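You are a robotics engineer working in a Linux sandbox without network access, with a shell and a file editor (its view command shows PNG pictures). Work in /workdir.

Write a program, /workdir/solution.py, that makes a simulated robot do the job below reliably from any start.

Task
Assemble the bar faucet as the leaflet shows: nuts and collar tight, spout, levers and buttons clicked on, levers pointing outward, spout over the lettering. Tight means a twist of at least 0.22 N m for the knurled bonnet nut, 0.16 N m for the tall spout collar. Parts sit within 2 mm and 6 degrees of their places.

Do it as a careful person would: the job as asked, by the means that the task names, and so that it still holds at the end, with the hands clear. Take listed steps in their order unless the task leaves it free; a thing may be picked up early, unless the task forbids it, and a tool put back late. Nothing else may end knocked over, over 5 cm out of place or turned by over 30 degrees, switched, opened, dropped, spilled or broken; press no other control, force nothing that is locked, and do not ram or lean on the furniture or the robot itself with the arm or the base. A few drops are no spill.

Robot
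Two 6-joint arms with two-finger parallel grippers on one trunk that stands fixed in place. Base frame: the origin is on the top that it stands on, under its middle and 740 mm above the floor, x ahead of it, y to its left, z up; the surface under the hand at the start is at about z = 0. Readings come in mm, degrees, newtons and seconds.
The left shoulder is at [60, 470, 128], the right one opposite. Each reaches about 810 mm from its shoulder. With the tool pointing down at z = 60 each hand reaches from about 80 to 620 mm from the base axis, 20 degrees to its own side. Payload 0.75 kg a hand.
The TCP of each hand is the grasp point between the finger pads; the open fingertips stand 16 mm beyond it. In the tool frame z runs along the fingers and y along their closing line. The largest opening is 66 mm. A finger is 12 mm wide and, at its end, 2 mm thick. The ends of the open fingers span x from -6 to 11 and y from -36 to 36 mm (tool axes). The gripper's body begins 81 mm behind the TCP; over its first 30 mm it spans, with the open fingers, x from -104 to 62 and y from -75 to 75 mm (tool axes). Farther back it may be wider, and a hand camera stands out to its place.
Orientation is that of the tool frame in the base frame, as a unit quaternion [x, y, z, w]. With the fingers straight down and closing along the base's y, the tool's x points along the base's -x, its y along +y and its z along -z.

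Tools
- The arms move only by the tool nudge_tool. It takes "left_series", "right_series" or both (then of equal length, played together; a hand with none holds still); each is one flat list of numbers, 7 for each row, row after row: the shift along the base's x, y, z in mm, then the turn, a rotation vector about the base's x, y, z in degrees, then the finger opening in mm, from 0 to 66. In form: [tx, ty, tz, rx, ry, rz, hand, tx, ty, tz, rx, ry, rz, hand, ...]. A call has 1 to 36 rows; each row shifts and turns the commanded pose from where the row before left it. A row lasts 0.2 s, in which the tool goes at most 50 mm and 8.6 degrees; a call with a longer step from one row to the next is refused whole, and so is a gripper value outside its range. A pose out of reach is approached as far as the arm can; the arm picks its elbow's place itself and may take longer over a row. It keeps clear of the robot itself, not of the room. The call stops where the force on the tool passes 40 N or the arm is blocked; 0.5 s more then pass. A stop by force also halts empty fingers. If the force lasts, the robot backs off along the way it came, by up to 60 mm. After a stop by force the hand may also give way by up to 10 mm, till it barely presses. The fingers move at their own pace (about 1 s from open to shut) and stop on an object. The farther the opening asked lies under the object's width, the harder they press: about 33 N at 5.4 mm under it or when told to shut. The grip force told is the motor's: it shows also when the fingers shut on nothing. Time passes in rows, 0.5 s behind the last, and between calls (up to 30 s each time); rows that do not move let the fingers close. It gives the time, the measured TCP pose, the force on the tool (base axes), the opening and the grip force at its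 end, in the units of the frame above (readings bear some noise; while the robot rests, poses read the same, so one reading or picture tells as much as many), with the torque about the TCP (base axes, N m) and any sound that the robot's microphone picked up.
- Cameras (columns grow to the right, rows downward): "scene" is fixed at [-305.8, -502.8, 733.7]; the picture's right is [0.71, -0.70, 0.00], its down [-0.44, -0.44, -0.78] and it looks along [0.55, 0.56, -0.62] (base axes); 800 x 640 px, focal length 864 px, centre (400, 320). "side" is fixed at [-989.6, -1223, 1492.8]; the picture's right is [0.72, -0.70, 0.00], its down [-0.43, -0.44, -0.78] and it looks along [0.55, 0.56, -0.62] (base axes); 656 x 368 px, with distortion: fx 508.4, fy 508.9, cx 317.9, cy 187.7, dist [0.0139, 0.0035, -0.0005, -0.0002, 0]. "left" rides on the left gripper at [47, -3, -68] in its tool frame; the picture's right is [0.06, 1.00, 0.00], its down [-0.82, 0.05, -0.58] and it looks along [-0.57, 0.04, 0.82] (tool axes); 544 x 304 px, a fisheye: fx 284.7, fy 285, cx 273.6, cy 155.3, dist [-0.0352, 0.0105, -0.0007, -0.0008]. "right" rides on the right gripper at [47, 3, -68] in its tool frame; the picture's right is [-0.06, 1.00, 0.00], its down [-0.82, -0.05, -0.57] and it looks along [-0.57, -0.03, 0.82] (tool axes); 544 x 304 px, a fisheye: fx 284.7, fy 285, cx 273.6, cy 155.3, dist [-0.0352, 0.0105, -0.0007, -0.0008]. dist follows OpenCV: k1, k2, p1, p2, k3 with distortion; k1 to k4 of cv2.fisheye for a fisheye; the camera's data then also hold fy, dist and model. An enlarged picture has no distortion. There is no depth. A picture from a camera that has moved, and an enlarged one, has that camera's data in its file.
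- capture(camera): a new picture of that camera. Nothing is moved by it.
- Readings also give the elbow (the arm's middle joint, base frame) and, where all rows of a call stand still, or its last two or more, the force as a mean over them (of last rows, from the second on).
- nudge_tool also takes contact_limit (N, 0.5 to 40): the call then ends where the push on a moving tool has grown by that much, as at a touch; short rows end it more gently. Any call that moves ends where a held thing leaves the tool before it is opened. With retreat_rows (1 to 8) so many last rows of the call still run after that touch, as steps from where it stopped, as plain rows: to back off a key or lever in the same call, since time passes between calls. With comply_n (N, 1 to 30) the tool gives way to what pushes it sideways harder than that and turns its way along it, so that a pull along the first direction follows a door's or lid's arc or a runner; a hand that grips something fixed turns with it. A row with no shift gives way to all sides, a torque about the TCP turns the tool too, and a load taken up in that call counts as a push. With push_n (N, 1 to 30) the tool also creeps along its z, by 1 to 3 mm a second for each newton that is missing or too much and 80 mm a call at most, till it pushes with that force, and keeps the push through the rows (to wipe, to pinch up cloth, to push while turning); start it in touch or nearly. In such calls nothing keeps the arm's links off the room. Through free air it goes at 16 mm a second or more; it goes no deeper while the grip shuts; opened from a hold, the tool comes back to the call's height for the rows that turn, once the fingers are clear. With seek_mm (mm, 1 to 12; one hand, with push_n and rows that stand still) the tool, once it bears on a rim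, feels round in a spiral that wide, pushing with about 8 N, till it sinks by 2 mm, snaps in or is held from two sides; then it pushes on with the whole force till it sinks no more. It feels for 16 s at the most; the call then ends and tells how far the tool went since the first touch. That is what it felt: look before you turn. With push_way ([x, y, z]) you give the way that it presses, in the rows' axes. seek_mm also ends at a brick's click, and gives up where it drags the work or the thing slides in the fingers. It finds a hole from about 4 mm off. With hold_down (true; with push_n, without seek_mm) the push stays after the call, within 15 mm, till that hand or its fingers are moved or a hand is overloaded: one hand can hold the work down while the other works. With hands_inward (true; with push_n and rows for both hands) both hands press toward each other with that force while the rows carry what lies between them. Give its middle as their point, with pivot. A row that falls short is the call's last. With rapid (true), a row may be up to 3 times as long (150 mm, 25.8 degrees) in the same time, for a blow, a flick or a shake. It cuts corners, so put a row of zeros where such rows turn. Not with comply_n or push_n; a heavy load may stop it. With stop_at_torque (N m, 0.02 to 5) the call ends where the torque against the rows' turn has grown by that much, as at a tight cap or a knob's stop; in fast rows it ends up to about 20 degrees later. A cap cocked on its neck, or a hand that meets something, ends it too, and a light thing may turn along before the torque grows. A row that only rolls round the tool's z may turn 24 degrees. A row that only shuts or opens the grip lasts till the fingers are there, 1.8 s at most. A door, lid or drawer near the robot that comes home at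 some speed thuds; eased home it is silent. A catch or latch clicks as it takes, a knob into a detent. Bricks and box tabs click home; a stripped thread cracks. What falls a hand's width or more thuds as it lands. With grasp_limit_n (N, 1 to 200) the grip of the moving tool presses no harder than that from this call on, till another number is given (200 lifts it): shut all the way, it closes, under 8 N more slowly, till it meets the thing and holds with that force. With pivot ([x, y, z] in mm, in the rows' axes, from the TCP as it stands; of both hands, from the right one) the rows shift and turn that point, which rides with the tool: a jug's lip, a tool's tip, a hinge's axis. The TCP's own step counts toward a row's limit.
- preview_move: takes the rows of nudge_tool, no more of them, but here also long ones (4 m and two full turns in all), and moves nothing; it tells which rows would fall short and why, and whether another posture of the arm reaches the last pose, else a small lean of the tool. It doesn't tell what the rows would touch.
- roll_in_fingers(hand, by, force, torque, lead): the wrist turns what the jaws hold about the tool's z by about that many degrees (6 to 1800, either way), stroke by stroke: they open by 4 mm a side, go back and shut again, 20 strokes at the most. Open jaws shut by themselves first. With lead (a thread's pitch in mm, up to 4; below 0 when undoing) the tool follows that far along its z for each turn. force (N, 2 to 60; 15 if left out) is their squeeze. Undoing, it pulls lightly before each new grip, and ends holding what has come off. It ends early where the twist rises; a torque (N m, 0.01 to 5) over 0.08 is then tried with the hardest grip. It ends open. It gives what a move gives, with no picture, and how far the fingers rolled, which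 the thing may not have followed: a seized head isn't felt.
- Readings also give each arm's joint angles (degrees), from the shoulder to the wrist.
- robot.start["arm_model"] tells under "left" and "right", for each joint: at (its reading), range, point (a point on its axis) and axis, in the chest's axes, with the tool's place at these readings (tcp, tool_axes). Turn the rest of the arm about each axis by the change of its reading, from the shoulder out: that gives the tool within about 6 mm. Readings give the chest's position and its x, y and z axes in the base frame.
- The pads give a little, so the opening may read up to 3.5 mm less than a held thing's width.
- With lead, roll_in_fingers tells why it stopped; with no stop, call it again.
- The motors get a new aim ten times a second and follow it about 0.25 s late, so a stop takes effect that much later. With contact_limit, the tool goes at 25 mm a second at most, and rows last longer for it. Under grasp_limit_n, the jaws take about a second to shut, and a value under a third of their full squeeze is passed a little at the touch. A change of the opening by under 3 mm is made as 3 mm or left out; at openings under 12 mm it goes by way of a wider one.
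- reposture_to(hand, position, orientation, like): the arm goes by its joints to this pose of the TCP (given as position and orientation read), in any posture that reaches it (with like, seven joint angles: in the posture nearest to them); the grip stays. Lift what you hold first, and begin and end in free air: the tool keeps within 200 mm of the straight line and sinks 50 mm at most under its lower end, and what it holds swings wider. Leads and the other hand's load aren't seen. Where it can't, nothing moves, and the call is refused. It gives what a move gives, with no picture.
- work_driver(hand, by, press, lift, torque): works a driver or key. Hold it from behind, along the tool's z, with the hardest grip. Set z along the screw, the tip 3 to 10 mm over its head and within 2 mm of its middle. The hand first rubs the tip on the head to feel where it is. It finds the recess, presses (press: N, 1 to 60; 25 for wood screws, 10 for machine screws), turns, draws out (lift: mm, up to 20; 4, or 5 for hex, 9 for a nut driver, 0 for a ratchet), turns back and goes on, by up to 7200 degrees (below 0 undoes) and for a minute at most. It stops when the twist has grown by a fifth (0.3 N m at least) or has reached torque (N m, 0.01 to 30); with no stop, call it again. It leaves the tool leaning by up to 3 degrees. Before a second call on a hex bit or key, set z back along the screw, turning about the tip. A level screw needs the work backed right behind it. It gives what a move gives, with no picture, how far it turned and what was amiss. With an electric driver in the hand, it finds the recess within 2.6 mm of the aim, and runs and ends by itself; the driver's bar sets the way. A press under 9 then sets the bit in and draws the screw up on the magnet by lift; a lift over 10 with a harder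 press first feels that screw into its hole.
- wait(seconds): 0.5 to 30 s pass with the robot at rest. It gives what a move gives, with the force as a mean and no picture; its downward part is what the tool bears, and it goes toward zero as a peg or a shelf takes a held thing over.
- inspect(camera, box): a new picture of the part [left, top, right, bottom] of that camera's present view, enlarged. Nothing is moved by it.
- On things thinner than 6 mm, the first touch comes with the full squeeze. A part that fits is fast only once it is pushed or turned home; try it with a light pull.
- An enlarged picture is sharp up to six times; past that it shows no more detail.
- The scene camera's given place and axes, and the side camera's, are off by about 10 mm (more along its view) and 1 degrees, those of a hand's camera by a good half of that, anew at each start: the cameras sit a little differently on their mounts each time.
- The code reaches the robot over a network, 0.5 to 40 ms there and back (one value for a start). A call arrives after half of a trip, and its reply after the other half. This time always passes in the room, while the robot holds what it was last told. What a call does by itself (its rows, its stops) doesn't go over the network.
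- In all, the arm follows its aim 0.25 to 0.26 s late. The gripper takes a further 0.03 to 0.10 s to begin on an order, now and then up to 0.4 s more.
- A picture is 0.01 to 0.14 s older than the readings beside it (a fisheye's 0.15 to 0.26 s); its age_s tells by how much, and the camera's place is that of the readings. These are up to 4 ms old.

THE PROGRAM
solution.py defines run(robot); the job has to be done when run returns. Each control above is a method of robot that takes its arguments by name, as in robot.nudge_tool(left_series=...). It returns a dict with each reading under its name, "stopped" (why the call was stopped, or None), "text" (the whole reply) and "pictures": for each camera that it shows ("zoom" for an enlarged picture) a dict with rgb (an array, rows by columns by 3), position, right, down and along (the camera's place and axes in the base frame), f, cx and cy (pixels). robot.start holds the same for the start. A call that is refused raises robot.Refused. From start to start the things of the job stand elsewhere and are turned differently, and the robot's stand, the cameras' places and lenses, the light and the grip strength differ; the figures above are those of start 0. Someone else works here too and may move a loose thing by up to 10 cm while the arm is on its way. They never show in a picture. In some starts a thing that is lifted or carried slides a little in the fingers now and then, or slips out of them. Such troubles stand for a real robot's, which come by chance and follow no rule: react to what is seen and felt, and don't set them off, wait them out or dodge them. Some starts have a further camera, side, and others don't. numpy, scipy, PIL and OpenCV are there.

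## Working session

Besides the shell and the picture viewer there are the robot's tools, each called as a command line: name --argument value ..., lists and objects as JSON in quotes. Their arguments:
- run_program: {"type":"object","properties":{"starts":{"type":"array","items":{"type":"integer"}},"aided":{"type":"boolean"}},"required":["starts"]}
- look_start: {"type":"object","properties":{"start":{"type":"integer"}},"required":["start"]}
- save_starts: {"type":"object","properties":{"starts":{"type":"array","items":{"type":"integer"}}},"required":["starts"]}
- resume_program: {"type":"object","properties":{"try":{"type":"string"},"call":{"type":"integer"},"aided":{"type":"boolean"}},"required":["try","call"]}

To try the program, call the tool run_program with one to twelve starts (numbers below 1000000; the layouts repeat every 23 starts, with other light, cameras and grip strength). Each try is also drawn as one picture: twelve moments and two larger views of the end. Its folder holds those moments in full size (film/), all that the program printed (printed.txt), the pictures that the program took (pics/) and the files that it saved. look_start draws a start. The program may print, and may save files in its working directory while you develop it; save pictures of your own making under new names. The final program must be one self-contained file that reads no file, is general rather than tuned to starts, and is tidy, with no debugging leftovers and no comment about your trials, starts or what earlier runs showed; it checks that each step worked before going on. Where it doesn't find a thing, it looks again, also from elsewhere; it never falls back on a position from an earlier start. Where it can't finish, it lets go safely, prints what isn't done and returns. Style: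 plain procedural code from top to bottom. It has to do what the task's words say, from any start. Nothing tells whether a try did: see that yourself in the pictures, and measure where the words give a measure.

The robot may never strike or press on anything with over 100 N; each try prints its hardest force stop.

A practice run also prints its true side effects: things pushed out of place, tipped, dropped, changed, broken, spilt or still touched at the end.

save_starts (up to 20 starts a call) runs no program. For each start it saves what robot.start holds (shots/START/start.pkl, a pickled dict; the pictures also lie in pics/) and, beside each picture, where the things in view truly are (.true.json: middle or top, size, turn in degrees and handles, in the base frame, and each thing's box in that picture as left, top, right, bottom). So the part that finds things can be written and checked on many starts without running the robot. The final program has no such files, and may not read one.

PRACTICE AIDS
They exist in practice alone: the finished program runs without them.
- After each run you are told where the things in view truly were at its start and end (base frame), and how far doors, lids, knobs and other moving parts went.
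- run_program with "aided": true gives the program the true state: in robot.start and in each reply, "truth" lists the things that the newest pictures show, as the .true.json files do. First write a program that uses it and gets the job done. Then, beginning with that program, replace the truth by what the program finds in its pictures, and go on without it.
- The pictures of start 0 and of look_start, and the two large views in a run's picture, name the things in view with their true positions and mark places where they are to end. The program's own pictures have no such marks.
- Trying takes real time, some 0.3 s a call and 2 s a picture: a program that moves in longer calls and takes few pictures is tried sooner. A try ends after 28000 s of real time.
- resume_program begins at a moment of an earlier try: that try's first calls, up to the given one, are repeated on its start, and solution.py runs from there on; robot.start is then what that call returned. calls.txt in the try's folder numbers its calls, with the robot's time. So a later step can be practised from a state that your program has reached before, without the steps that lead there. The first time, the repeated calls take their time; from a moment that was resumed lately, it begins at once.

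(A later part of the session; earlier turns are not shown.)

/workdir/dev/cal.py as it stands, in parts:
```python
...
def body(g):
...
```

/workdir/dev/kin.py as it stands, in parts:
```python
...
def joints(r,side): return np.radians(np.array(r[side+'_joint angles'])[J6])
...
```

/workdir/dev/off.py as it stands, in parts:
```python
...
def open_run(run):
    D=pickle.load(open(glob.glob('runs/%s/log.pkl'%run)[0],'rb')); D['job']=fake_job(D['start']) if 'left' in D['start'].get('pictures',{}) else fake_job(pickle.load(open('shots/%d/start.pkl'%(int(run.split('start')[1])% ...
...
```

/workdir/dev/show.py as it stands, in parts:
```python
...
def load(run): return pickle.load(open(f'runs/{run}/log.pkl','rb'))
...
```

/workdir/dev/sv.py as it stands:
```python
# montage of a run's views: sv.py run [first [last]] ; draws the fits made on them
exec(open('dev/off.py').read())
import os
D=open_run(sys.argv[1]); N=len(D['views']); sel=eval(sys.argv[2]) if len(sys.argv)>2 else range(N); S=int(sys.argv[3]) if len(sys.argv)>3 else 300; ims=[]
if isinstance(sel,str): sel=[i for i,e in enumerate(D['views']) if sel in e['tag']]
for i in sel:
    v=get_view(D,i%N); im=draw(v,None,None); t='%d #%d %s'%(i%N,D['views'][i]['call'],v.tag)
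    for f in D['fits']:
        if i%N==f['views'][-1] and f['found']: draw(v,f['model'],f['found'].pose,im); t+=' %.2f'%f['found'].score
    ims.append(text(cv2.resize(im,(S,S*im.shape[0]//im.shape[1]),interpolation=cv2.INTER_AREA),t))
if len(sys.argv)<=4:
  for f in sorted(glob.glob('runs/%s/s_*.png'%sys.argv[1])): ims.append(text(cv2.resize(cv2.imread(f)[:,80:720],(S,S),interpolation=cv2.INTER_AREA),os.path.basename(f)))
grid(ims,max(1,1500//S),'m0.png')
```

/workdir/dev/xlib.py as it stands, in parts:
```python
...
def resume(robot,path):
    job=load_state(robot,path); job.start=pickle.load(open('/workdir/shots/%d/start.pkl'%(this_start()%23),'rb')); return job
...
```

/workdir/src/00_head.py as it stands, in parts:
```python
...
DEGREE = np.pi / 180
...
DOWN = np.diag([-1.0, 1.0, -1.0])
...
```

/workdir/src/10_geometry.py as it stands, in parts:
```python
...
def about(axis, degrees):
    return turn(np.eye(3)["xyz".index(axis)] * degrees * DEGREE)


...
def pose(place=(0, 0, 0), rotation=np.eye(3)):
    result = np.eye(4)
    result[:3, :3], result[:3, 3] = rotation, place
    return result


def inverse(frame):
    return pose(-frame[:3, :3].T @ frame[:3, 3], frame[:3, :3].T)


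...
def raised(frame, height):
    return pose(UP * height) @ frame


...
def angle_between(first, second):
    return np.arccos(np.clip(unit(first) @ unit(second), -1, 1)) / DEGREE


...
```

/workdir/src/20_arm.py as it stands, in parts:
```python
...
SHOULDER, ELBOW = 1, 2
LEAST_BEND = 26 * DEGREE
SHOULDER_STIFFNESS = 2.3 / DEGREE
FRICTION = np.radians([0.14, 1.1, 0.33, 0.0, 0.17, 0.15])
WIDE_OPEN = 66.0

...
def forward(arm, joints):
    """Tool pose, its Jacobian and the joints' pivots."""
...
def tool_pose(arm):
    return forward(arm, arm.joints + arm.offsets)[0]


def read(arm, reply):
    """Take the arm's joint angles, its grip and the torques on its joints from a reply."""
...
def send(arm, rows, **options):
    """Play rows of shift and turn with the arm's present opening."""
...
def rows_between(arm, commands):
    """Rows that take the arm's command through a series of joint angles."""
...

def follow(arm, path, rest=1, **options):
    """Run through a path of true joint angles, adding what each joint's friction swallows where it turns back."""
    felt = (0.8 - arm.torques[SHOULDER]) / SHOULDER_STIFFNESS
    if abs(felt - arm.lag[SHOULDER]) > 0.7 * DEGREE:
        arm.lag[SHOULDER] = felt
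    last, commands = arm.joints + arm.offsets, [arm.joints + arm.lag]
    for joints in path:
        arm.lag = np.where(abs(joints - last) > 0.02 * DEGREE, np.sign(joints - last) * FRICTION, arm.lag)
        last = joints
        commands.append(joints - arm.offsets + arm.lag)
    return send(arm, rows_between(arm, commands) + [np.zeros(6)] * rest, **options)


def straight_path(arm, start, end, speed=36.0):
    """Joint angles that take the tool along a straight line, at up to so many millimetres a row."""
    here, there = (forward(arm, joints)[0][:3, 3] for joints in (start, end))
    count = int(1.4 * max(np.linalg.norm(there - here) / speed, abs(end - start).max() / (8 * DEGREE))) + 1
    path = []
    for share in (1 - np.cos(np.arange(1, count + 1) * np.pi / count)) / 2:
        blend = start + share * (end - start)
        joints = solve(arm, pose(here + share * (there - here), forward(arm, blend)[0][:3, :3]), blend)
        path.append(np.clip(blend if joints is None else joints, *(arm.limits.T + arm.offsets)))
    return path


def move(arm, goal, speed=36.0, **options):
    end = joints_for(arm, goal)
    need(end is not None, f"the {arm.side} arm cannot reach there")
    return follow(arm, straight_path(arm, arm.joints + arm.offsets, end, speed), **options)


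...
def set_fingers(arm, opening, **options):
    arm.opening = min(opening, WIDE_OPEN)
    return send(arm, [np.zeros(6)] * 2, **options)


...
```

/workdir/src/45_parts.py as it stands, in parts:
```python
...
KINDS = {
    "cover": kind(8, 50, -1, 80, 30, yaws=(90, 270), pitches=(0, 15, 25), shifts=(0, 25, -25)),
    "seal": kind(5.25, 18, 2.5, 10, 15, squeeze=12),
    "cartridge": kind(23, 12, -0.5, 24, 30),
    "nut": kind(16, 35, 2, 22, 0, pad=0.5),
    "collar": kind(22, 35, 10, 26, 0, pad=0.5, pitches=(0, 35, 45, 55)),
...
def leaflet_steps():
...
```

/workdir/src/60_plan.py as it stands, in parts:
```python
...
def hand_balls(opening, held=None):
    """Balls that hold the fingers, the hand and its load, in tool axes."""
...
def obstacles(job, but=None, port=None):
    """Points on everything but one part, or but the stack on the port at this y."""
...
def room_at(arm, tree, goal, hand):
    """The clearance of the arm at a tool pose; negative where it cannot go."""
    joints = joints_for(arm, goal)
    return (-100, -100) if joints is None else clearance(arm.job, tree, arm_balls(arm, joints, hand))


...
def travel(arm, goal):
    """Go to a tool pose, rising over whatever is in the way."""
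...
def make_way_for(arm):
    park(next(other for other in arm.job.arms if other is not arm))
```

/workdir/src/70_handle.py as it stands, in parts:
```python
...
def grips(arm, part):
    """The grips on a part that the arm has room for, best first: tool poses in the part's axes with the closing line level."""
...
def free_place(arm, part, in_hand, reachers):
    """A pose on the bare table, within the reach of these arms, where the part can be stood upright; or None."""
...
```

```bash
cd /workdir; grep -n "nut at the hot port left" runs/023_start0/printed.txt; awk '/nut at the hot port left/{f=1} f' runs/023_start0/printed.txt | cut -c1-150 | head -120 | sed 's/stopped: the torque.*/STOP/'
```

```text
24:the nut at the hot port left in hand [ 2.76 -0.25 14.58] [-0.01 -0.   -1.  ]
the nut at the hot port left in hand [ 2.76 -0.25 14.58] [-0.01 -0.   -1.  ]
   234 hover part [ 0.4 50.5 50. ] tilt 0.0 w 33.8 tq [-0.1 -1.9 -1.4 -0.1  0.4  0. ] Fz 5.9
   242 sunk part [-0.3 51.3  2.3] tilt 1.0 w 33.8 tq [ 0.9 -3.4 -4.2 -0.1  0.6  0. ] Fz 13.0
   243  part [-0.3 51.5  2.5] tilt 1.0 w 33.8 tq [ 0.9 -3.4 -4.2 -0.1  0.6  0. ] Fz 13.0
   TRUE the nut at the hot port ['[ 0.6 50.   2. ] yaw -141 tilt 0'] body [248.   8.] 3
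   245 grip roll 7.5 tq 0.02 part [-0.4 51.5  2.4] tilt 1.0 sq 8.7 w 34.3
   246 turn roll 63.5 tq 0.05 part [-0.8 51.5  2. ] tilt 0.6 sq 8.7 w 34.3
   247 turn roll 120.2 tq 0.04 part [ 1.3 51.6  2.3] tilt 2.4 sq 6.7 w 33.8
   248 turn roll 161.6 tq 0.07 part [ 1.5 50.   1.5] tilt 5.6 sq 8.6 w 34.3
   TRUE the nut at the hot port ['[ 0.6 50.   2. ] yaw 65 tilt 0'] body [248.   8.] 3
   252 back roll -118.5 tq -0.06 part [-0.9 45.7 -4.4] tilt 10.1 sq 0.2 w 46.4
   253 centred roll -125.2 tq 0.01 part [-0.  47.6 -2. ] tilt 0.9 sq 0.0 w 46.4
   254 grip roll -125.3 tq -0.10 part [-2.4 48.2 -2.3] tilt 1.0 sq 5.6 w 34.2
   255 turn roll -69.4 tq 0.02 part [-5.6 51.2 -2. ] tilt 2.7 sq 8.6 w 33.7
   256 turn roll -13.0 tq 0.04 part [-3.4 55.7  2.4] tilt 4.4 sq 9.1 w 33.7
   257 turn roll 43.5 tq 0.06 part [ 1.1 56.6  5.6] tilt 4.1 sq 6.2 w 34.2
   258 turn roll 99.0 tq 0.09 part [ 3.7 53.1  9.2] tilt 3.0 sq 5.8 w 33.7
   259 turn roll 154.4 tq 0.04 part [ 3.  49.5 10. ] tilt 3.9 sq 6.5 w 33.8
   TRUE the nut at the hot port ['[ 0.6 50.   1. ] yaw 162 tilt 0'] body [248.   8.] 3
   262 back roll -119.0 tq -0.04 part [-4.  46.6 10. ] tilt 9.3 sq 0.1 w 45.7
   263 centred roll -123.2 tq 0.01 part [ 2.  49.6 15.7] tilt 1.1 sq 0.2 w 45.7
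   264 grip roll -123.4 tq 0.04 part [-0.6 50.3 16. ] tilt 1.1 sq 6.9 w 33.5
   #265 put nut stopped in row 8 (left hand): the held thing left the tool; the commanded pose is now the measured one
   265 turn roll -67.0 tq -0.00 part [-1.6 53.5 17.9] tilt 2.5 sq 0.1 w 11.7
   TRUE the nut at the hot port ['[ 0.6 50.   1. ] yaw 118 tilt 0'] body [248.   8.] 3
   267 hard roll -67.0 tq -0.03 part [-1.9 52.7 18.1] tilt 2.6 sq 33.1 w 6.6
   268 step roll -65.0 tq 0.00 part [-2.  52.5 18.2] tilt 2.6 sq 33.0 w 6.6
   269 step roll -63.0 tq 0.05 part [-2.2 52.5 18.2] tilt 2.6 sq 32.8 w 6.6
   270 step roll -61.0 tq 0.01 part [-2.2 52.6 18.1] tilt 2.6 sq 32.9 w 6.6
   271 step roll -58.9 tq 0.03 part [-2.2 52.7 18.1] tilt 2.7 sq 33.0 w 6.6
   272 step roll -56.7 tq -0.00 part [-2.1 52.8 18. ] tilt 2.8 sq 32.9 w 6.5
   273 step roll -55.0 tq 0.02 part [-2.  52.8 18. ] tilt 2.6 sq 33.5 w 6.5
   274 step roll -53.0 tq 0.02 part [-2.  52.9 18. ] tilt 2.6 sq 32.6 w 6.5
   275 step roll -50.9 tq 0.01 part [-1.9 53.  18. ] tilt 2.7 sq 32.9 w 6.5
   276 step roll -48.5 tq 0.03 part [-1.8 53.1 18. ] tilt 2.8 sq 32.7 w 6.5
   277 step roll -46.6 tq 0.02 part [-1.7 53.2 17.9] tilt 2.8 sq 33.5 w 6.5
   278 step roll -45.0 tq 0.09 part [-1.8 53.2 18. ] tilt 2.7 sq 33.0 w 6.5
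   279 step roll -42.6 tq 0.01 part [-1.8 53.2 17.9] tilt 2.8 sq 32.8 w 6.5
   280 step roll -40.4 tq 0.03 part [-1.9 53.3 17.9] tilt 2.8 sq 32.7 w 6.5
   281 step roll -39.0 tq 0.05 part [-1.9 53.  17.9] tilt 2.7 sq 32.9 w 6.5
   282 step roll -36.9 tq -0.00 part [-2.  53.1 17.9] tilt 2.7 sq 32.8 w 6.5
   283 step roll -34.8 tq 0.01 part [-1.9 53.2 17.9] tilt 2.7 sq 33.4 w 6.5
   284 step roll -32.9 tq 0.03 part [-1.9 53.3 17.9] tilt 2.7 sq 32.7 w 6.5
   285 step roll -30.9 tq -0.00 part [-1.9 53.3 17.9] tilt 2.7 sq 33.1 w 6.5
   286 step roll -28.6 tq 0.03 part [-1.7 53.5 17.9] tilt 2.8 sq 33.0 w 6.5
   287 step roll -26.5 tq 0.01 part [-1.7 53.5 18. ] tilt 2.8 sq 33.0 w 6.5
   288 step roll -24.4 tq 0.01 part [-1.6 53.6 18.1] tilt 2.8 sq 33.5 w 6.5
   289 step roll -22.8 tq 0.08 part [-1.5 53.7 18.2] tilt 2.7 sq 33.0 w 6.5
   290 step roll -20.8 tq 0.02 part [-1.6 53.6 18.2] tilt 2.7 sq 32.7 w 6.5
   291 step roll -18.7 tq -0.01 part [-1.6 53.7 18.2] tilt 2.7 sq 32.9 w 6.5
   292 step roll -16.7 tq -0.00 part [-1.5 53.7 18.2] tilt 2.7 sq 32.5 w 6.5
   TRUE the nut at the hot port ['[ 0.7 51.   1. ] yaw 118 tilt 0'] body [248.   8.] 3
   TRUE the nut at the hot port ['[ 0.7 51.   1. ] yaw 118 tilt 0'] body [248.   8.] 3
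   #313 get nut stopped in row 6 (right hand): the held thing left the tool; the commanded pose is now the measured one
TROUBLE 313 the nut is not between the fingers
TROUBLE 324 the nut is no longer there
TROUBLE 335 the nut is no longer there
the nut at the cold port right in hand [ 0.61 -0.02 14.57] [ 0.01  0.   -1.  ]
   361 hover part [  0.2 -50.7  50.1] tilt 0.4 w 33.2 tq [-0.1  4.4 -1.1  0.1  0.3 -0. ] Fz 1.6
   369 sunk part [  0.6 -50.8   2.4] tilt 0.9 w 33.2 tq [-0.6 -4.4 -4.7  0.2  0.5 -0.1] Fz 14.6
   370  part [  0.5 -51.    2.6] tilt 1.3 w 33.2 tq [-0.6 -4.4 -4.7  0.2  0.5 -0.1] Fz 14.6
   TRUE the nut at the cold port ['[  0.2 -51.    2. ] yaw 136 tilt 0'] body [248.   8.] 2
   372 grip roll 5.7 tq -0.05 part [  0.6 -50.8   2.3] tilt 1.2 sq 8.3 w 33.7
   373 turn roll 61.2 tq -0.06 part [  0.7 -51.    1.9] tilt 0.6 sq 8.2 w 33.7
   374 turn roll 117.3 tq -0.09 part [  0.6 -51.2   1.2] tilt 1.6 sq 8.5 w 33.7
   375 turn roll 161.3 tq -0.09 part [  0.7 -51.2   0.2] tilt 3.9 sq 9.8 w 34.0
   TRUE the nut at the cold port ['[  0.2 -51.    2. ] yaw -16 tilt 0'] body [248.   8.] 2
   379 back roll -119.3 tq 0.03 part [ -2.5 -52.  -14.5] tilt 8.6 sq 0.1 w 46.1
   380 centred roll -123.8 tq -0.00 part [  1.9 -50.8 -13.3] tilt 1.0 sq 0.0 w 46.1
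   381 grip roll -124.2 tq 0.01 part [  2.2 -50.6 -13.3] tilt 0.8 sq 8.4 w 34.2
   382 turn roll -68.5 tq -0.04 part [  1.9 -53.3 -13.3] tilt 2.1 sq 7.1 w 33.8
   383 turn roll -12.3 tq -0.11 part [ -0.8 -55.9  -9.3] tilt 4.2 sq 6.3 w 33.7
   384 turn roll 43.4 tq -0.08 part [ -4.2 -53.4  -7.1] tilt 4.1 sq 7.6 w 34.0
   385 turn roll 99.0 tq -0.09 part [ -3.7 -49.6  -5.7] tilt 3.3 sq 6.8 w 33.8
   386 turn roll 153.8 tq -0.09 part [  0.2 -51.3  -4.5] tilt 3.9 sq 7.1 w 33.7
   TRUE the nut at the cold port ['[  0.2 -51.    1. ] yaw 82 tilt 0'] body [248.   6.] 2
   389 back roll -118.8 tq -0.01 part [  2.9 -54.9 -13.6] tilt 10.2 sq 0.1 w 45.7
   390 centred roll -122.1 tq 0.01 part [  0.1 -50.5 -10.2] tilt 1.0 sq 0.2 w 45.7
   391 grip roll -122.2 tq 0.03 part [  0.  -52.4 -10.1] tilt 0.8 sq 6.4 w 33.5
   392 turn roll -66.4 tq -0.09 part [  0.5 -53.   -7.9] tilt 2.6 sq 6.1 w 33.7
   393 turn roll -11.0 tq -0.11 part [ -0.1 -53.6  -7.2] tilt 3.2 sq 6.9 w 33.7
   394 turn roll 44.7 tq -0.06 part [ -1.5 -52.9  -5. ] tilt 2.7 sq 6.3 w 33.7
   395 turn roll 100.1 tq -0.05 part [ -1.4 -51.9  -3.5] tilt 2.3 sq 7.1 w 33.8
   396 turn roll 155.9 tq -0.11 part [ -0.  -51.8  -2. ] tilt 3.7 sq 8.3 w 34.0
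   TRUE the nut at the cold port ['[  0.2 -51.    0. ] yaw 170 tilt 0'] body [248.   6.] 2
   399 back roll -119.3 tq 0.07 part [  1.  -52.3  -4.4] tilt 7.7 sq 0.0 w 46.1
   400 centred roll -123.1 tq -0.03 part [ -0.6 -48.5  -0.9] tilt 0.8 sq 0.1 w 46.1
   401 grip roll -123.4 tq -0.02 part [  1.1 -52.6  -1. ] tilt 0.6 sq 9.1 w 33.7
   402 turn roll -67.2 tq -0.04 part [ -0.4 -54.5  -0. ] tilt 3.5 sq 9.7 w 33.7
   403 turn roll -10.8 tq -0.05 part [ -1.9 -54.8   3.5] tilt 5.2 sq 10.1 w 33.8
   404 turn roll 44.8 tq -0.08 part [ -2.8 -53.9   6.3] tilt 5.2 sq 7.0 w 34.2
   405 turn roll 100.3 tq -0.05 part [ -2.6 -52.8   7. ] tilt 4.8 sq 5.6 w 33.7
   406 turn roll 155.9 tq -0.11 part [ -1.7 -52.6   8.5] tilt 6.4 sq 6.2 w 33.8
   TRUE the nut at the cold port ['[ -0.8 -51.   -1. ] yaw -99 tilt 0'] body [247.   5.] 2
   409 back roll -119.1 tq 0.04 part [  2.6 -52.3   3.1] tilt 11.6 sq 0.2 w 45.7
   410 centred roll -123.5 tq 0.00 part [ -1.6 -49.3   6.6] tilt 0.8 sq 0.0 w 45.7
   411 grip roll -123.4 tq -0.03 part [  0.4 -52.8   7. ] tilt 1.0 sq 7.1 w 33.5
   412 turn roll -67.3 tq -0.06 part [ -0.1 -54.8   6.8] tilt 3.1 sq 6.8 w 33.5
   413 turn roll -11.0 tq -0.05 part [ -2.3 -55.4   9.9] tilt 4.7 sq 7.2 w 33.7
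   #414 put nut stopped in row 7 (right hand): the held thing left the tool; the commanded pose is now the measured one
   414 turn roll 43.1 tq 0.01 part [ -4.3 -54.   16.6] tilt 4.8 sq 0.0 w 16.7
   TRUE the nut at the cold port ['[ -0.7 -50.   -2. ] yaw 130 tilt 0'] body [247.   5.] 2
   416 hard roll 43.1 tq -0.01 part [ -4.1 -54.2  16.6] tilt 4.9 sq 33.2 w 7.0
   417 step roll 44.5 tq -0.16 part [ -4.1 -54.1  16.6] tilt 4.7 sq 33.3 w 7.0
   418 step roll 46.3 tq -0.15 part [ -4.2 -53.9  16.6] tilt 4.7 sq 32.9 w 7.0
   419 step roll 48.8 tq -0.13 part [ -4.1 -53.9  16.6] tilt 4.5 sq 32.7 w 7.0
   420 step roll 50.8 tq -0.07 part [ -4.1 -53.9  16.5] tilt 4.5 sq 32.8 w 7.0
   421 step roll 52.7 tq -0.07 part [ -4.2 -53.8  16.5] tilt 4.5 sq 32.9 w 7.1
   422 step roll 54.7 tq -0.08 part [ -4.2 -53.7  16.6] tilt 4.6 sq 33.1 w 7.1
   423 step roll 56.5 tq -0.12 part [ -4.3 -53.6  16.6] tilt 4.5 sq 33.0 w 7.1
   424 step roll 58.9 tq -0.13 part [ -4.3 -53.4  16.5] tilt 4.4 sq 32.7 w 7.0
   425 step roll 60.6 tq -0.12 part [ -4.3 -53.3  16.6] tilt 4.5 sq 33.1 w 7.0
   426 step roll 63.0 tq -0.08 part [ -4.4 -53.3  16.6] tilt 4.6 sq 32.6 w 7.0
   427 step roll 64.9 tq -0.11 part [ -4.4 -53.3  16.6] tilt 4.5 sq 32.6 w 7.0
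   428 step roll 66.9 tq -0.12 part [ -4.5 -53.3  16.5] tilt 4.6 sq 33.0 w 7.0
   429 step roll 69.1 tq -0.13 part [ -4.5 -53.1  16.5] tilt 4.5 sq 32.8 w 6.8
   430 step roll 71.5 tq -0.05 part [ -4.6 -53.1  16.4] tilt 4.6 sq 33.3 w 7.0
   431 step roll 73.6 tq -0.04 part [ -4.7 -52.9  16.5] tilt 4.7 sq 32.6 w 7.0
   432 step roll 75.6 tq -0.04 part [ -4.9 -52.8  16.5] tilt 4.7 sq 32.8 w 6.6
   433 step roll 77.1 tq -0.10 part [ -5.1 -52.8  16.6] tilt 4.6 sq 32.8 w 7.0
```

```bash
cd /workdir; grep -n STATE runs/023_start0/printed.txt; cat > dev/x8.py <<'E'
def experiment(robot):
    job=resume(robot,'023_start0/state_cal.pkl'); a=job.arms[1]; make_way_for(a)
    def pj(t,q0): print(t,'dq',((a.joints-q0)/DEGREE).round(1),'tq',a.torques.round(1),'lag',(a.lag/DEGREE).round(1))
    def raw(deg,axis=None,step=20):
        q0=a.joints.copy(); z=forward(a,q0)[0][:3,2] if axis is None else axis; n=int(abs(deg)/step)+1
        try: send(a,[np.r_[0,0,0,z*deg/n]]*n+[Z])
        except robot.Refused as e: print('refused',e)
        pj('raw %d'%deg,q0)
    def fol(deg):
        q0=a.joints.copy(); q=q0+a.offsets; n=int(abs(deg)/8)+1; follow(a,[q+np.eye(6)[5]*deg*DEGREE*(i+1)/n for i in range(n)]); pj('follow %d'%deg,q0)
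    G=job.body@pose((0,-50,60),about('z',20)@DOWN)
    for approach in(30,-25):
        travel(a,raised(G,approach)); move(a,G); print('q',a.joints/DEGREE,'offs',a.offsets/DEGREE,'axis6',forward(a,a.joints)[1][3:,5],'z',forward(a,a.joints)[0][:3,2])
        fol(-90); fol(180); fol(-90); raw(-90,step=8); raw(180,step=8); raw(-90,step=8); raw(-90); raw(180); raw(-90)
        q0=a.joints.copy(); set_fingers(a,40); pj('fingers',q0); raw(-90); raw(180); raw(-90); set_fingers(a,66)
E
./mk "dev/xlib.py dev/x8.py"
```

```text
2:STATE cal call 48
```

resume_program --try "023_start0" --call 48

```text
start 0: the program ran to its end; ended at 139 s after 32 calls; force stops 0; side effects: none; picture: runs/024_start0/film.png
truly, at the start (base frame, mm): brass tap body middle [248.0, 7.0, 36.0], turned -88.0 degrees; chrome deck cover middle [385.0, 316.0, 18.0], turned 154.0 degrees; seat seal middle [196.0, 168.0, 15.0], turned 162.0 degrees; seat seal middle [324.0, 412.0, 5.0], turned 70.0 degrees; seat seal middle [429.0, 202.0, 5.0], turned 35.0 degrees; valve cartridge middle [263.0, 320.0, 33.0], turned -92.0 degrees; valve cartridge middle [151.0, -26.0, 23.0], turned 173.0 degrees; knurled bonnet nut middle [394.0, 91.0, 16.0], turned -113.0 degrees; knurled bonnet nut middle [290.0, -369.0, 21.0], turned 11.0 degrees; tall spout collar middle [325.0, -207.0, 28.0], turned 54.0 degrees; red banded lever middle [260.0, -202.0, 24.0], turned -90.0 degrees; blue banded lever middle [193.0, -230.0, 24.0], turned -5.0 degrees; index button middle [380.0, -165.0, 16.0], turned -90.0 degrees; index button middle [380.0, -225.0, 16.0], turned -90.0 degrees; gooseneck spout middle [325.0, -310.0, 100.0], turned -90.0 degrees; spout parts board middle [285.0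, -240.0, 27.0], turned -90.0 degrees
truly, at the end (base frame, mm): brass tap body middle [248.0, 7.0, 36.0], turned -88.0 degrees; chrome deck cover middle [385.0, 316.0, 18.0], turned 154.0 degrees; seat seal middle [196.0, 168.0, 15.0], turned 162.0 degrees; seat seal middle [324.0, 412.0, 5.0], turned 70.0 degrees; seat seal middle [429.0, 202.0, 5.0], turned 35.0 degrees; valve cartridge middle [263.0, 320.0, 33.0], turned -92.0 degrees; valve cartridge middle [151.0, -26.0, 23.0], turned 173.0 degrees; knurled bonnet nut middle [394.0, 91.0, 16.0], turned -113.0 degrees; knurled bonnet nut middle [290.0, -369.0, 21.0], turned 11.0 degrees; tall spout collar middle [325.0, -207.0, 28.0], turned 54.0 degrees; red banded lever middle [260.0, -202.0, 24.0], turned -90.0 degrees; blue banded lever middle [193.0, -230.0, 24.0], turned -5.0 degrees; index button middle [380.0, -165.0, 16.0], turned -90.0 degrees; index button middle [380.0, -225.0, 16.0], turned -90.0 degrees; gooseneck spout middle [325.0, -310.0, 100.0], turned -90.0 degrees; spout parts board middle [285.0, -240.0, 27.0], turned -90.0 degrees
.9] tq [ 0.2 -2.1  2.1 -0.1 -0.4  0. ] lag [ 0.1  1.1  0.3 -0.  -0.2 -0.2]
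raw 180 dq [  0.    1.7  -2.7  -0.3   2.9 179.6] tq [ 0.3 -2.2  1.3 -0.1 -0.2 -0. ] lag [ 0.1  1.1  0.3 -0.  -0.2 -0.2]
raw -90 dq [ -0.3   1.2  -1.6   0.8   1.7 -89.4] tq [ 0.1 -2.1  1.3 -0.2 -0.2  0.1] lag [ 0.1  1.1  0.3 -0.  -0.2 -0.2]
fingers dq [-0.   0.  -0.1 -0.   0.  -0.5] tq [-0.9 -2.3  1.2  0.  -0.1  0. ] lag [ 0.1  1.1  0.3 -0.  -0.2 -0.2]
raw -90 dq [ -0.1   0.9  -1.6   0.6   1.5 -89.6] tq [ 0.6 -1.5  0.1  0.   0.4  0. ] lag [ 0.1  1.1  0.3 -0.  -0.2 -0.2]
raw 180 dq [  0.1   1.7  -2.7  -0.3   2.7 179.4] tq [ 0.1 -1.8  0.3  0.1 -0.1 -0.1] lag [ 0.1  1.1  0.3 -0.  -0.2 -0.2]
raw -90 dq [ -0.3   0.8  -1.1   0.6   1.4 -89.5] tq [ 0.4 -2.3  1.6 -0.1 -0.4  0.1] lag [ 0.1  1.1  0.3 -0.  -0.2 -0.2]
q [66.45 25.22 73.69 -4.42 84.68 42.1 ] offs [-0.78 -0.23 -0.34  4.6  -2.67  0.94] axis6 [ 0.05 -0.09 -1.  ] z [ 0.05 -0.09 -1.  ]
follow -90 dq [ -0.6  -0.   -2.6   1.7   2.6 -91.2] tq [ 0.2 -0.5  2.3 -0.1 -0.4  0. ] lag [ 0.1 -1.1 -0.3 -0.   0.2 -0.2]
follow 180 dq [  0.1   2.5  -4.8  -0.2   5.7 179.8] tq [ 0.4 -2.   1.9 -0.1 -0.4 -0.1] lag [ 0.1  0.6 -0.3 -0.   0.2  0.2]
follow -90 dq [ -0.6   1.1  -1.7   1.2   2.  -89.9] tq [ 0.4 -1.5  0.1  0.1  0.2  0. ] lag [ 0.1  0.6 -0.3 -0.   0.2 -0.2]
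raw -90 dq [ -0.3   1.1  -1.6   0.9   1.7 -90.6] tq [-0.  -2.3  2.  -0.  -0.4  0. ] lag [ 0.1  0.6 -0.3 -0.   0.2 -0.2]
raw 180 dq [ -0.1   1.7  -2.6   0.    2.9 179.8] tq [ 0.5 -0.8  0.5 -0.1  0.2 -0. ] lag [ 0.1  0.6 -0.3 -0.   0.2 -0.2]
raw -90 dq [ -0.3   0.8  -1.3   0.7   1.6 -89.9] tq [-0.  -2.6  1.7 -0.  -0.4  0.1] lag [ 0.1  0.6 -0.3 -0.   0.2 -0.2]
raw -90 dq [ -0.3   1.4  -2.    0.7   2.  -89.8] tq [-0.1 -1.6  1.9  0.1 -0.3  0. ] lag [ 0.1  0.6 -0.3 -0.   0.2 -0.2]
raw 180 dq [  0.2   1.7  -2.7  -0.3   3.  179.5] tq [ 0.  -2.   1.9  0.  -0.3 -0. ] lag [ 0.1  0.6 -0.3 -0.   0.2 -0.2]
raw -90 dq [ -0.3   1.3  -2.1   0.8   2.  -89.8] tq [ 0.3 -2.1  1.8 -0.1 -0.3  0.1] lag [ 0.1  0.6 -0.3 -0.   0.2 -0.2]
fingers dq [-0. -0. -0. -0. -0. -0.] tq [ 0.4 -1.5  1.5 -0.1 -0.2 -0. ] lag [ 0.1  0.6 -0.3 -0.   0.2 -0.2]
raw -90 dq [ -0.2   0.8  -0.9   0.6   1.3 -90.1] tq [ 0.1 -1.1  0.3  0.   0.4 -0. ] lag [ 0.1  0.6 -0.3 -0.   0.2 -0.2]
raw 180 dq [  0.1   2.3  -3.9  -0.4   3.3 179.5] tq [ 0.1 -1.9  1.5 -0.  -0.1 -0. ] lag [ 0.1  0.6 -0.3 -0.   0.2 -0.2]
raw -90 dq [ -0.2   1.3  -2.    0.8   2.1 -89.3] tq [-0.  -2.3  1.3 -0.  -0.2  0. ] lag [ 0.1  0.6 -0.3 -0.   0.2 -0.2]
calls 80 real 90 cpu 0
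```

```bash
cd /workdir; python - <<'E'
p='src/20_arm.py'; s=open(p).read()
s=s.replace("SHOULDER_STIFFNESS = 2.3 / DEGREE\n","")
s=s.replace("WIDE_OPEN = 66.0","SAG = np.radians([0, 1.15, 0.65, 0, 0, 0])\nWIDE_OPEN = 66.0")
a=s.index('def follow'); b=s.index('def straight_path')
s=s[:a]+'''def command(arm):
    """The joint angles that the motors aim at, reckoned from how the joints last moved and what they bear."""
    for joint, torques, slack in ((SHOULDER, (-23.5, -2, 3.8, 25), 0.6), (ELBOW, (-22, -1.8, 1.8, 22), 0.45)):
        felt = np.interp(arm.torques[joint], torques, FRICTION[joint] * np.array([1, 1, -1, -1]) + np.radians([5, 0, 0, -5]))
        if abs(felt - arm.lag[joint]) > slack * DEGREE:
            arm.lag[joint] = felt
    return arm.joints + arm.lag - SAG


def follow(arm, path, rest=1, **options):
    """Run through a path of true joint angles, adding what each joint's friction swallows where it turns back."""
    last, commands = arm.joints + arm.offsets, [command(arm)]
    for joints in path:
        arm.lag = np.where(abs(joints - last) > 0.02 * DEGREE, np.sign(joints - last) * FRICTION, arm.lag)
        last = joints
        commands.append(joints - arm.offsets + arm.lag - SAG)
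    return send(arm, rows_between(arm, commands) + [np.zeros(6)] * rest, **options)


def relax(arm):
    """Take the load off the joints without moving them."""
    start, arm.lag = command(arm), np.zeros(6)
    return send(arm, rows_between(arm, np.linspace(start, arm.joints - SAG, 3)) + [np.zeros(6)])


def roll(arm, degrees, step, **options):
    """Turn the tool about its own z, clockwise as seen from behind it."""
    count = int(abs(degrees) / step) + 1
    row = np.r_[0, 0, 0, forward(arm, command(arm))[0][:3, 2] * degrees / count]
    return send(arm, [row] * count + [np.zeros(6)] * 2, **options)


'''+s[b:]
open(p,'w').write(s)
E
cat > dev/x8.py <<'E'
def experiment(robot):
    job=resume(robot,'023_start0/state_cal.pkl')
    for a in job.arms:
        make_way_for(a)
        for x,y in((-20,90),(0,50),(70,0)):
            G=job.body@pose((x,y*a.outward,60),about('z',-20*a.outward)@DOWN)
            travel(a,raised(G,30)); move(a,G); relax(a); T=tool_pose(a); out=[]
            for d in(150,-300,300,-150):
                q0=a.joints.copy(); T=tool_pose(a); roll(a,d,22); U=tool_pose(a); dq=(a.joints-q0)/DEGREE
                out.append('%d: p%.1f l%.1f %s'%(dq[5],dq[1]+dq[2]+dq[4],dq[3],(U-T)[:3,3].round(0)))
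            print(a.side[0],'r%d'%np.hypot(*(G[:2,3]-a.pivots[0,:2])),' | '.join(out))
E
./mk "dev/xlib.py dev/x8.py"
```

```text
(no output)
```

resume_program --try "023_start0" --call 48

```text
start 0: the program ran to its end; ended at 142 s after 37 calls; force stops 0; side effects: none; picture: runs/025_start0/film.png
truly, at the start (base frame, mm): brass tap body middle [248.0, 7.0, 36.0], turned -88.0 degrees; chrome deck cover middle [385.0, 316.0, 18.0], turned 154.0 degrees; seat seal middle [196.0, 168.0, 15.0], turned 162.0 degrees; seat seal middle [324.0, 412.0, 5.0], turned 70.0 degrees; seat seal middle [429.0, 202.0, 5.0], turned 35.0 degrees; valve cartridge middle [263.0, 320.0, 33.0], turned -92.0 degrees; valve cartridge middle [151.0, -26.0, 23.0], turned 173.0 degrees; knurled bonnet nut middle [394.0, 91.0, 16.0], turned -113.0 degrees; knurled bonnet nut middle [290.0, -369.0, 21.0], turned 11.0 degrees; tall spout collar middle [325.0, -207.0, 28.0], turned 54.0 degrees; red banded lever middle [260.0, -202.0, 24.0], turned -90.0 degrees; blue banded lever middle [193.0, -230.0, 24.0], turned -5.0 degrees; index button middle [380.0, -165.0, 16.0], turned -90.0 degrees; index button middle [380.0, -225.0, 16.0], turned -90.0 degrees; gooseneck spout middle [325.0, -310.0, 100.0], turned -90.0 degrees; spout parts board middle [285.0, -240.0, 27.0], turned -90.0 degrees
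truly, at the end (base frame, mm): brass tap body middle [248.0, 7.0, 36.0], turned -88.0 degrees; chrome deck cover middle [385.0, 316.0, 18.0], turned 154.0 degrees; seat seal middle [196.0, 168.0, 15.0], turned 162.0 degrees; seat seal middle [324.0, 412.0, 5.0], turned 70.0 degrees; seat seal middle [429.0, 202.0, 5.0], turned 35.0 degrees; valve cartridge middle [263.0, 320.0, 33.0], turned -92.0 degrees; valve cartridge middle [151.0, -26.0, 23.0], turned 173.0 degrees; knurled bonnet nut middle [394.0, 91.0, 16.0], turned -113.0 degrees; knurled bonnet nut middle [290.0, -369.0, 21.0], turned 11.0 degrees; tall spout collar middle [325.0, -207.0, 28.0], turned 54.0 degrees; red banded lever middle [260.0, -202.0, 24.0], turned -90.0 degrees; blue banded lever middle [193.0, -230.0, 24.0], turned -5.0 degrees; index button middle [380.0, -165.0, 16.0], turned -90.0 degrees; index button middle [380.0, -225.0, 16.0], turned -90.0 degrees; gooseneck spout middle [325.0, -310.0, 100.0], turned -90.0 degrees; spout parts board middle [285.0, -240.0, 27.0], turned -90.0 degrees
   #54  left hand out of reach, approached as far as the arm can: row 13 (row 13: joint 6 at its end (1 is at the shoulder); short by 1.0 mm and 3.0 degrees)
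l r409 -149: p-0.6 l-0.4 [ 2. -1.  0.] | 274: p-0.2 l-0.4 [ 0.  1. -3.] | -299: p0.1 l0.3 [-1.  1. -1.] | 149: p0.3 l0.1 [0. 1. 1.]
   #61  left hand out of reach, approached as far as the arm can: row 14 (row 14: joint 6 at its end (1 is at the shoulder); short by 1.0 mm and 21.0 degrees)
l r453 -150: p-0.1 l-0.3 [ 1.  1. -3.] | 275: p-0.1 l0.4 [ 2.  1. -0.] | -299: p-0.0 l-0.1 [1. 0. 2.] | 149: p-0.1 l0.1 [-0. -0.  0.]
   #68  left hand out of reach, approached as far as the arm can: row 14 (row 14: joint 6 at its end (1 is at the shoulder); short by 2.0 mm and 19.0 degrees)
l r528 -149: p-0.2 l-0.0 [ 0. -0.  0.] | 280: p-0.1 l-0.1 [ 2.  1. -2.] | -299: p0.1 l-0.1 [0. 1. 1.] | 149: p0.0 l-0.4 [-0. -0.  2.]
   #75  right hand out of reach, approached as far as the arm can: row 7 (row 7: joint 6 at its end (1 is at the shoulder); short by 0.0 mm and 17.0 degrees)
r r432 132: p-0.5 l0.2 [ 1.  1. -1.] | -299: p0.2 l0.3 [ 0. -2. -2.] | 299: p-0.2 l0.1 [0. 1. 1.] | -149: p0.1 l-0.1 [ 0. -0.  0.]
   #82  right hand out of reach, approached as far as the arm can: row 7 (row 7: joint 6 at its end (1 is at the shoulder); short by 1.0 mm and 17.0 degrees)
r r476 132: p-0.4 l0.0 [ 0.  1. -0.] | -299: p-0.0 l0.1 [ 0. -0. -0.] | 299: p-0.1 l0.0 [0. 0. 0.] | -149: p0.1 l-0.0 [ 0. -0. -1.]
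Traceback (most recent call last):
  File "solution.py", line 1190, in run
    try: (globals().get('experiment') or _run)(_spy(robot))
         ~~~~~~~~~~~~~~~~~~~~~~~~~~~~~~~~~~~~~^^^^^^^^^^^^^
  File "solution.py", line 1277, in experiment
    travel(a,raised(G,30)); move(a,G); relax(a); T=tool_pose(a); out=[]
    ~~~~~~^^^^^^^^^^^^^^^^
  File "solution.py", line 896, in travel
    need(end is not None, f"the {arm.side} arm cannot reach there")
    ~~~~^^^^^^^^^^^^^^^^^^^^^^^^^^^^^^^^^^^^^^^^^^^^^^^^^^^^^^^^^^^
  File "solution.py", line 22, in need
    raise RuntimeError(complaint)
RuntimeError: the right arm cannot reach there

calls 85 real 52 cpu 1
```

```bash
cd /workdir; cat > dev/d3.py <<'E'
exec(open('dev/off.py').read())
job,_=pickle.load(open('runs/023_start0/state_cal.pkl','rb'))
c=[p for p in job.loose if p.kind=='collar'][0]; c.pose=pose((324,-203,28.5),about('z',229)@about('y',90)); spot=leaflet_steps()[8]
for a in job.arms:
    g=grips(a,c); print(a.side,[(round(x.cost),x.slant) for x in g])
    for x in g: print(free_place(a,c,inverse(x.pose),[a,job.arms[1]]))
a=job.arms[1]; tree,hand=obstacles(job,but=c),hand_balls(55); spec=KINDS['collar']
for yaw in(0,180):
  for pitch in spec.pitches:
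    grip = pose((0, 0, spec.hold), about("z", yaw) @ about("y", pitch) @ DOWN) @ pose(-spec.pinch); print(yaw,pitch,round(angle_between(-grip[:3,2],c.pose[2,:3])),np.array(room_at(a,tree,c.pose@grip,hand)))
D=open_run('023_start0'); print([(i,v['call'],v['tag']) for i,v in enumerate(D['views']) if 300<v['call']<345])
E
python dev/d3.py
```

```text
left []
right []
0 -55 35 [-4.51 14.84]
0 -45 45 [-8.31  9.95]
0 -35 55 [ -2.42 -18.41]
0 0 90 [  -8.06 -110.  ]
0 35 125 [-100 -100]
0 45 135 [-100 -100]
0 55 145 [-100 -100]
180 -55 145 [-100 -100]
180 -45 135 [-100 -100]
180 -35 125 [-100 -100]
180 0 90 [-100 -100]
180 35 55 [-2.9   9.61]
180 45 45 [-8.36 10.65]
180 55 35 [-4.05 11.4 ]
[(74, 302, 'get nut'), (75, 305, 'get nut'), (76, 309, 'get nut'), (77, 321, 'get nut'), (78, 324, 'get nut'), (79, 332, 'get nut'), (80, 335, 'get nut'), (81, 343, 'get nut')]
```

```bash
cd /workdir; python dev/sv.py 023_start0 "range(74,84)" 300 x; grep -n "TROUBLE\|left the tool" runs/023_start23/printed.txt | cut -c1-120; sed -n 305,316p runs/023_start0/calls.txt | cut -c1-200
```

```text
47:   #265 put nut stopped in row 8 (left hand): the held thing left the tool; the commanded pose is now the measured on
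111:   #364 put nut stopped in row 7 (right hand): the held thing left the tool; the commanded pose is now the measured 
143:TROUBLE 401 there is no room to grip the collar
144:TROUBLE 408 the collar is no longer there
145:TROUBLE 415 the collar is no longer there
146:TROUBLE 422 the collar is no longer there
305 402.1 s inspect
306 403.5 s nudge_tool
307 404.6 s nudge_tool
308 405.6 s nudge_tool
309 405.6 s inspect
310 406.8 s nudge_tool
311 407.7 s nudge_tool
312 409.1 s nudge_tool
313 411.4 s nudge_tool
314 412.5 s nudge_tool
315 413.6 s nudge_tool
316 413.6 s capture
```

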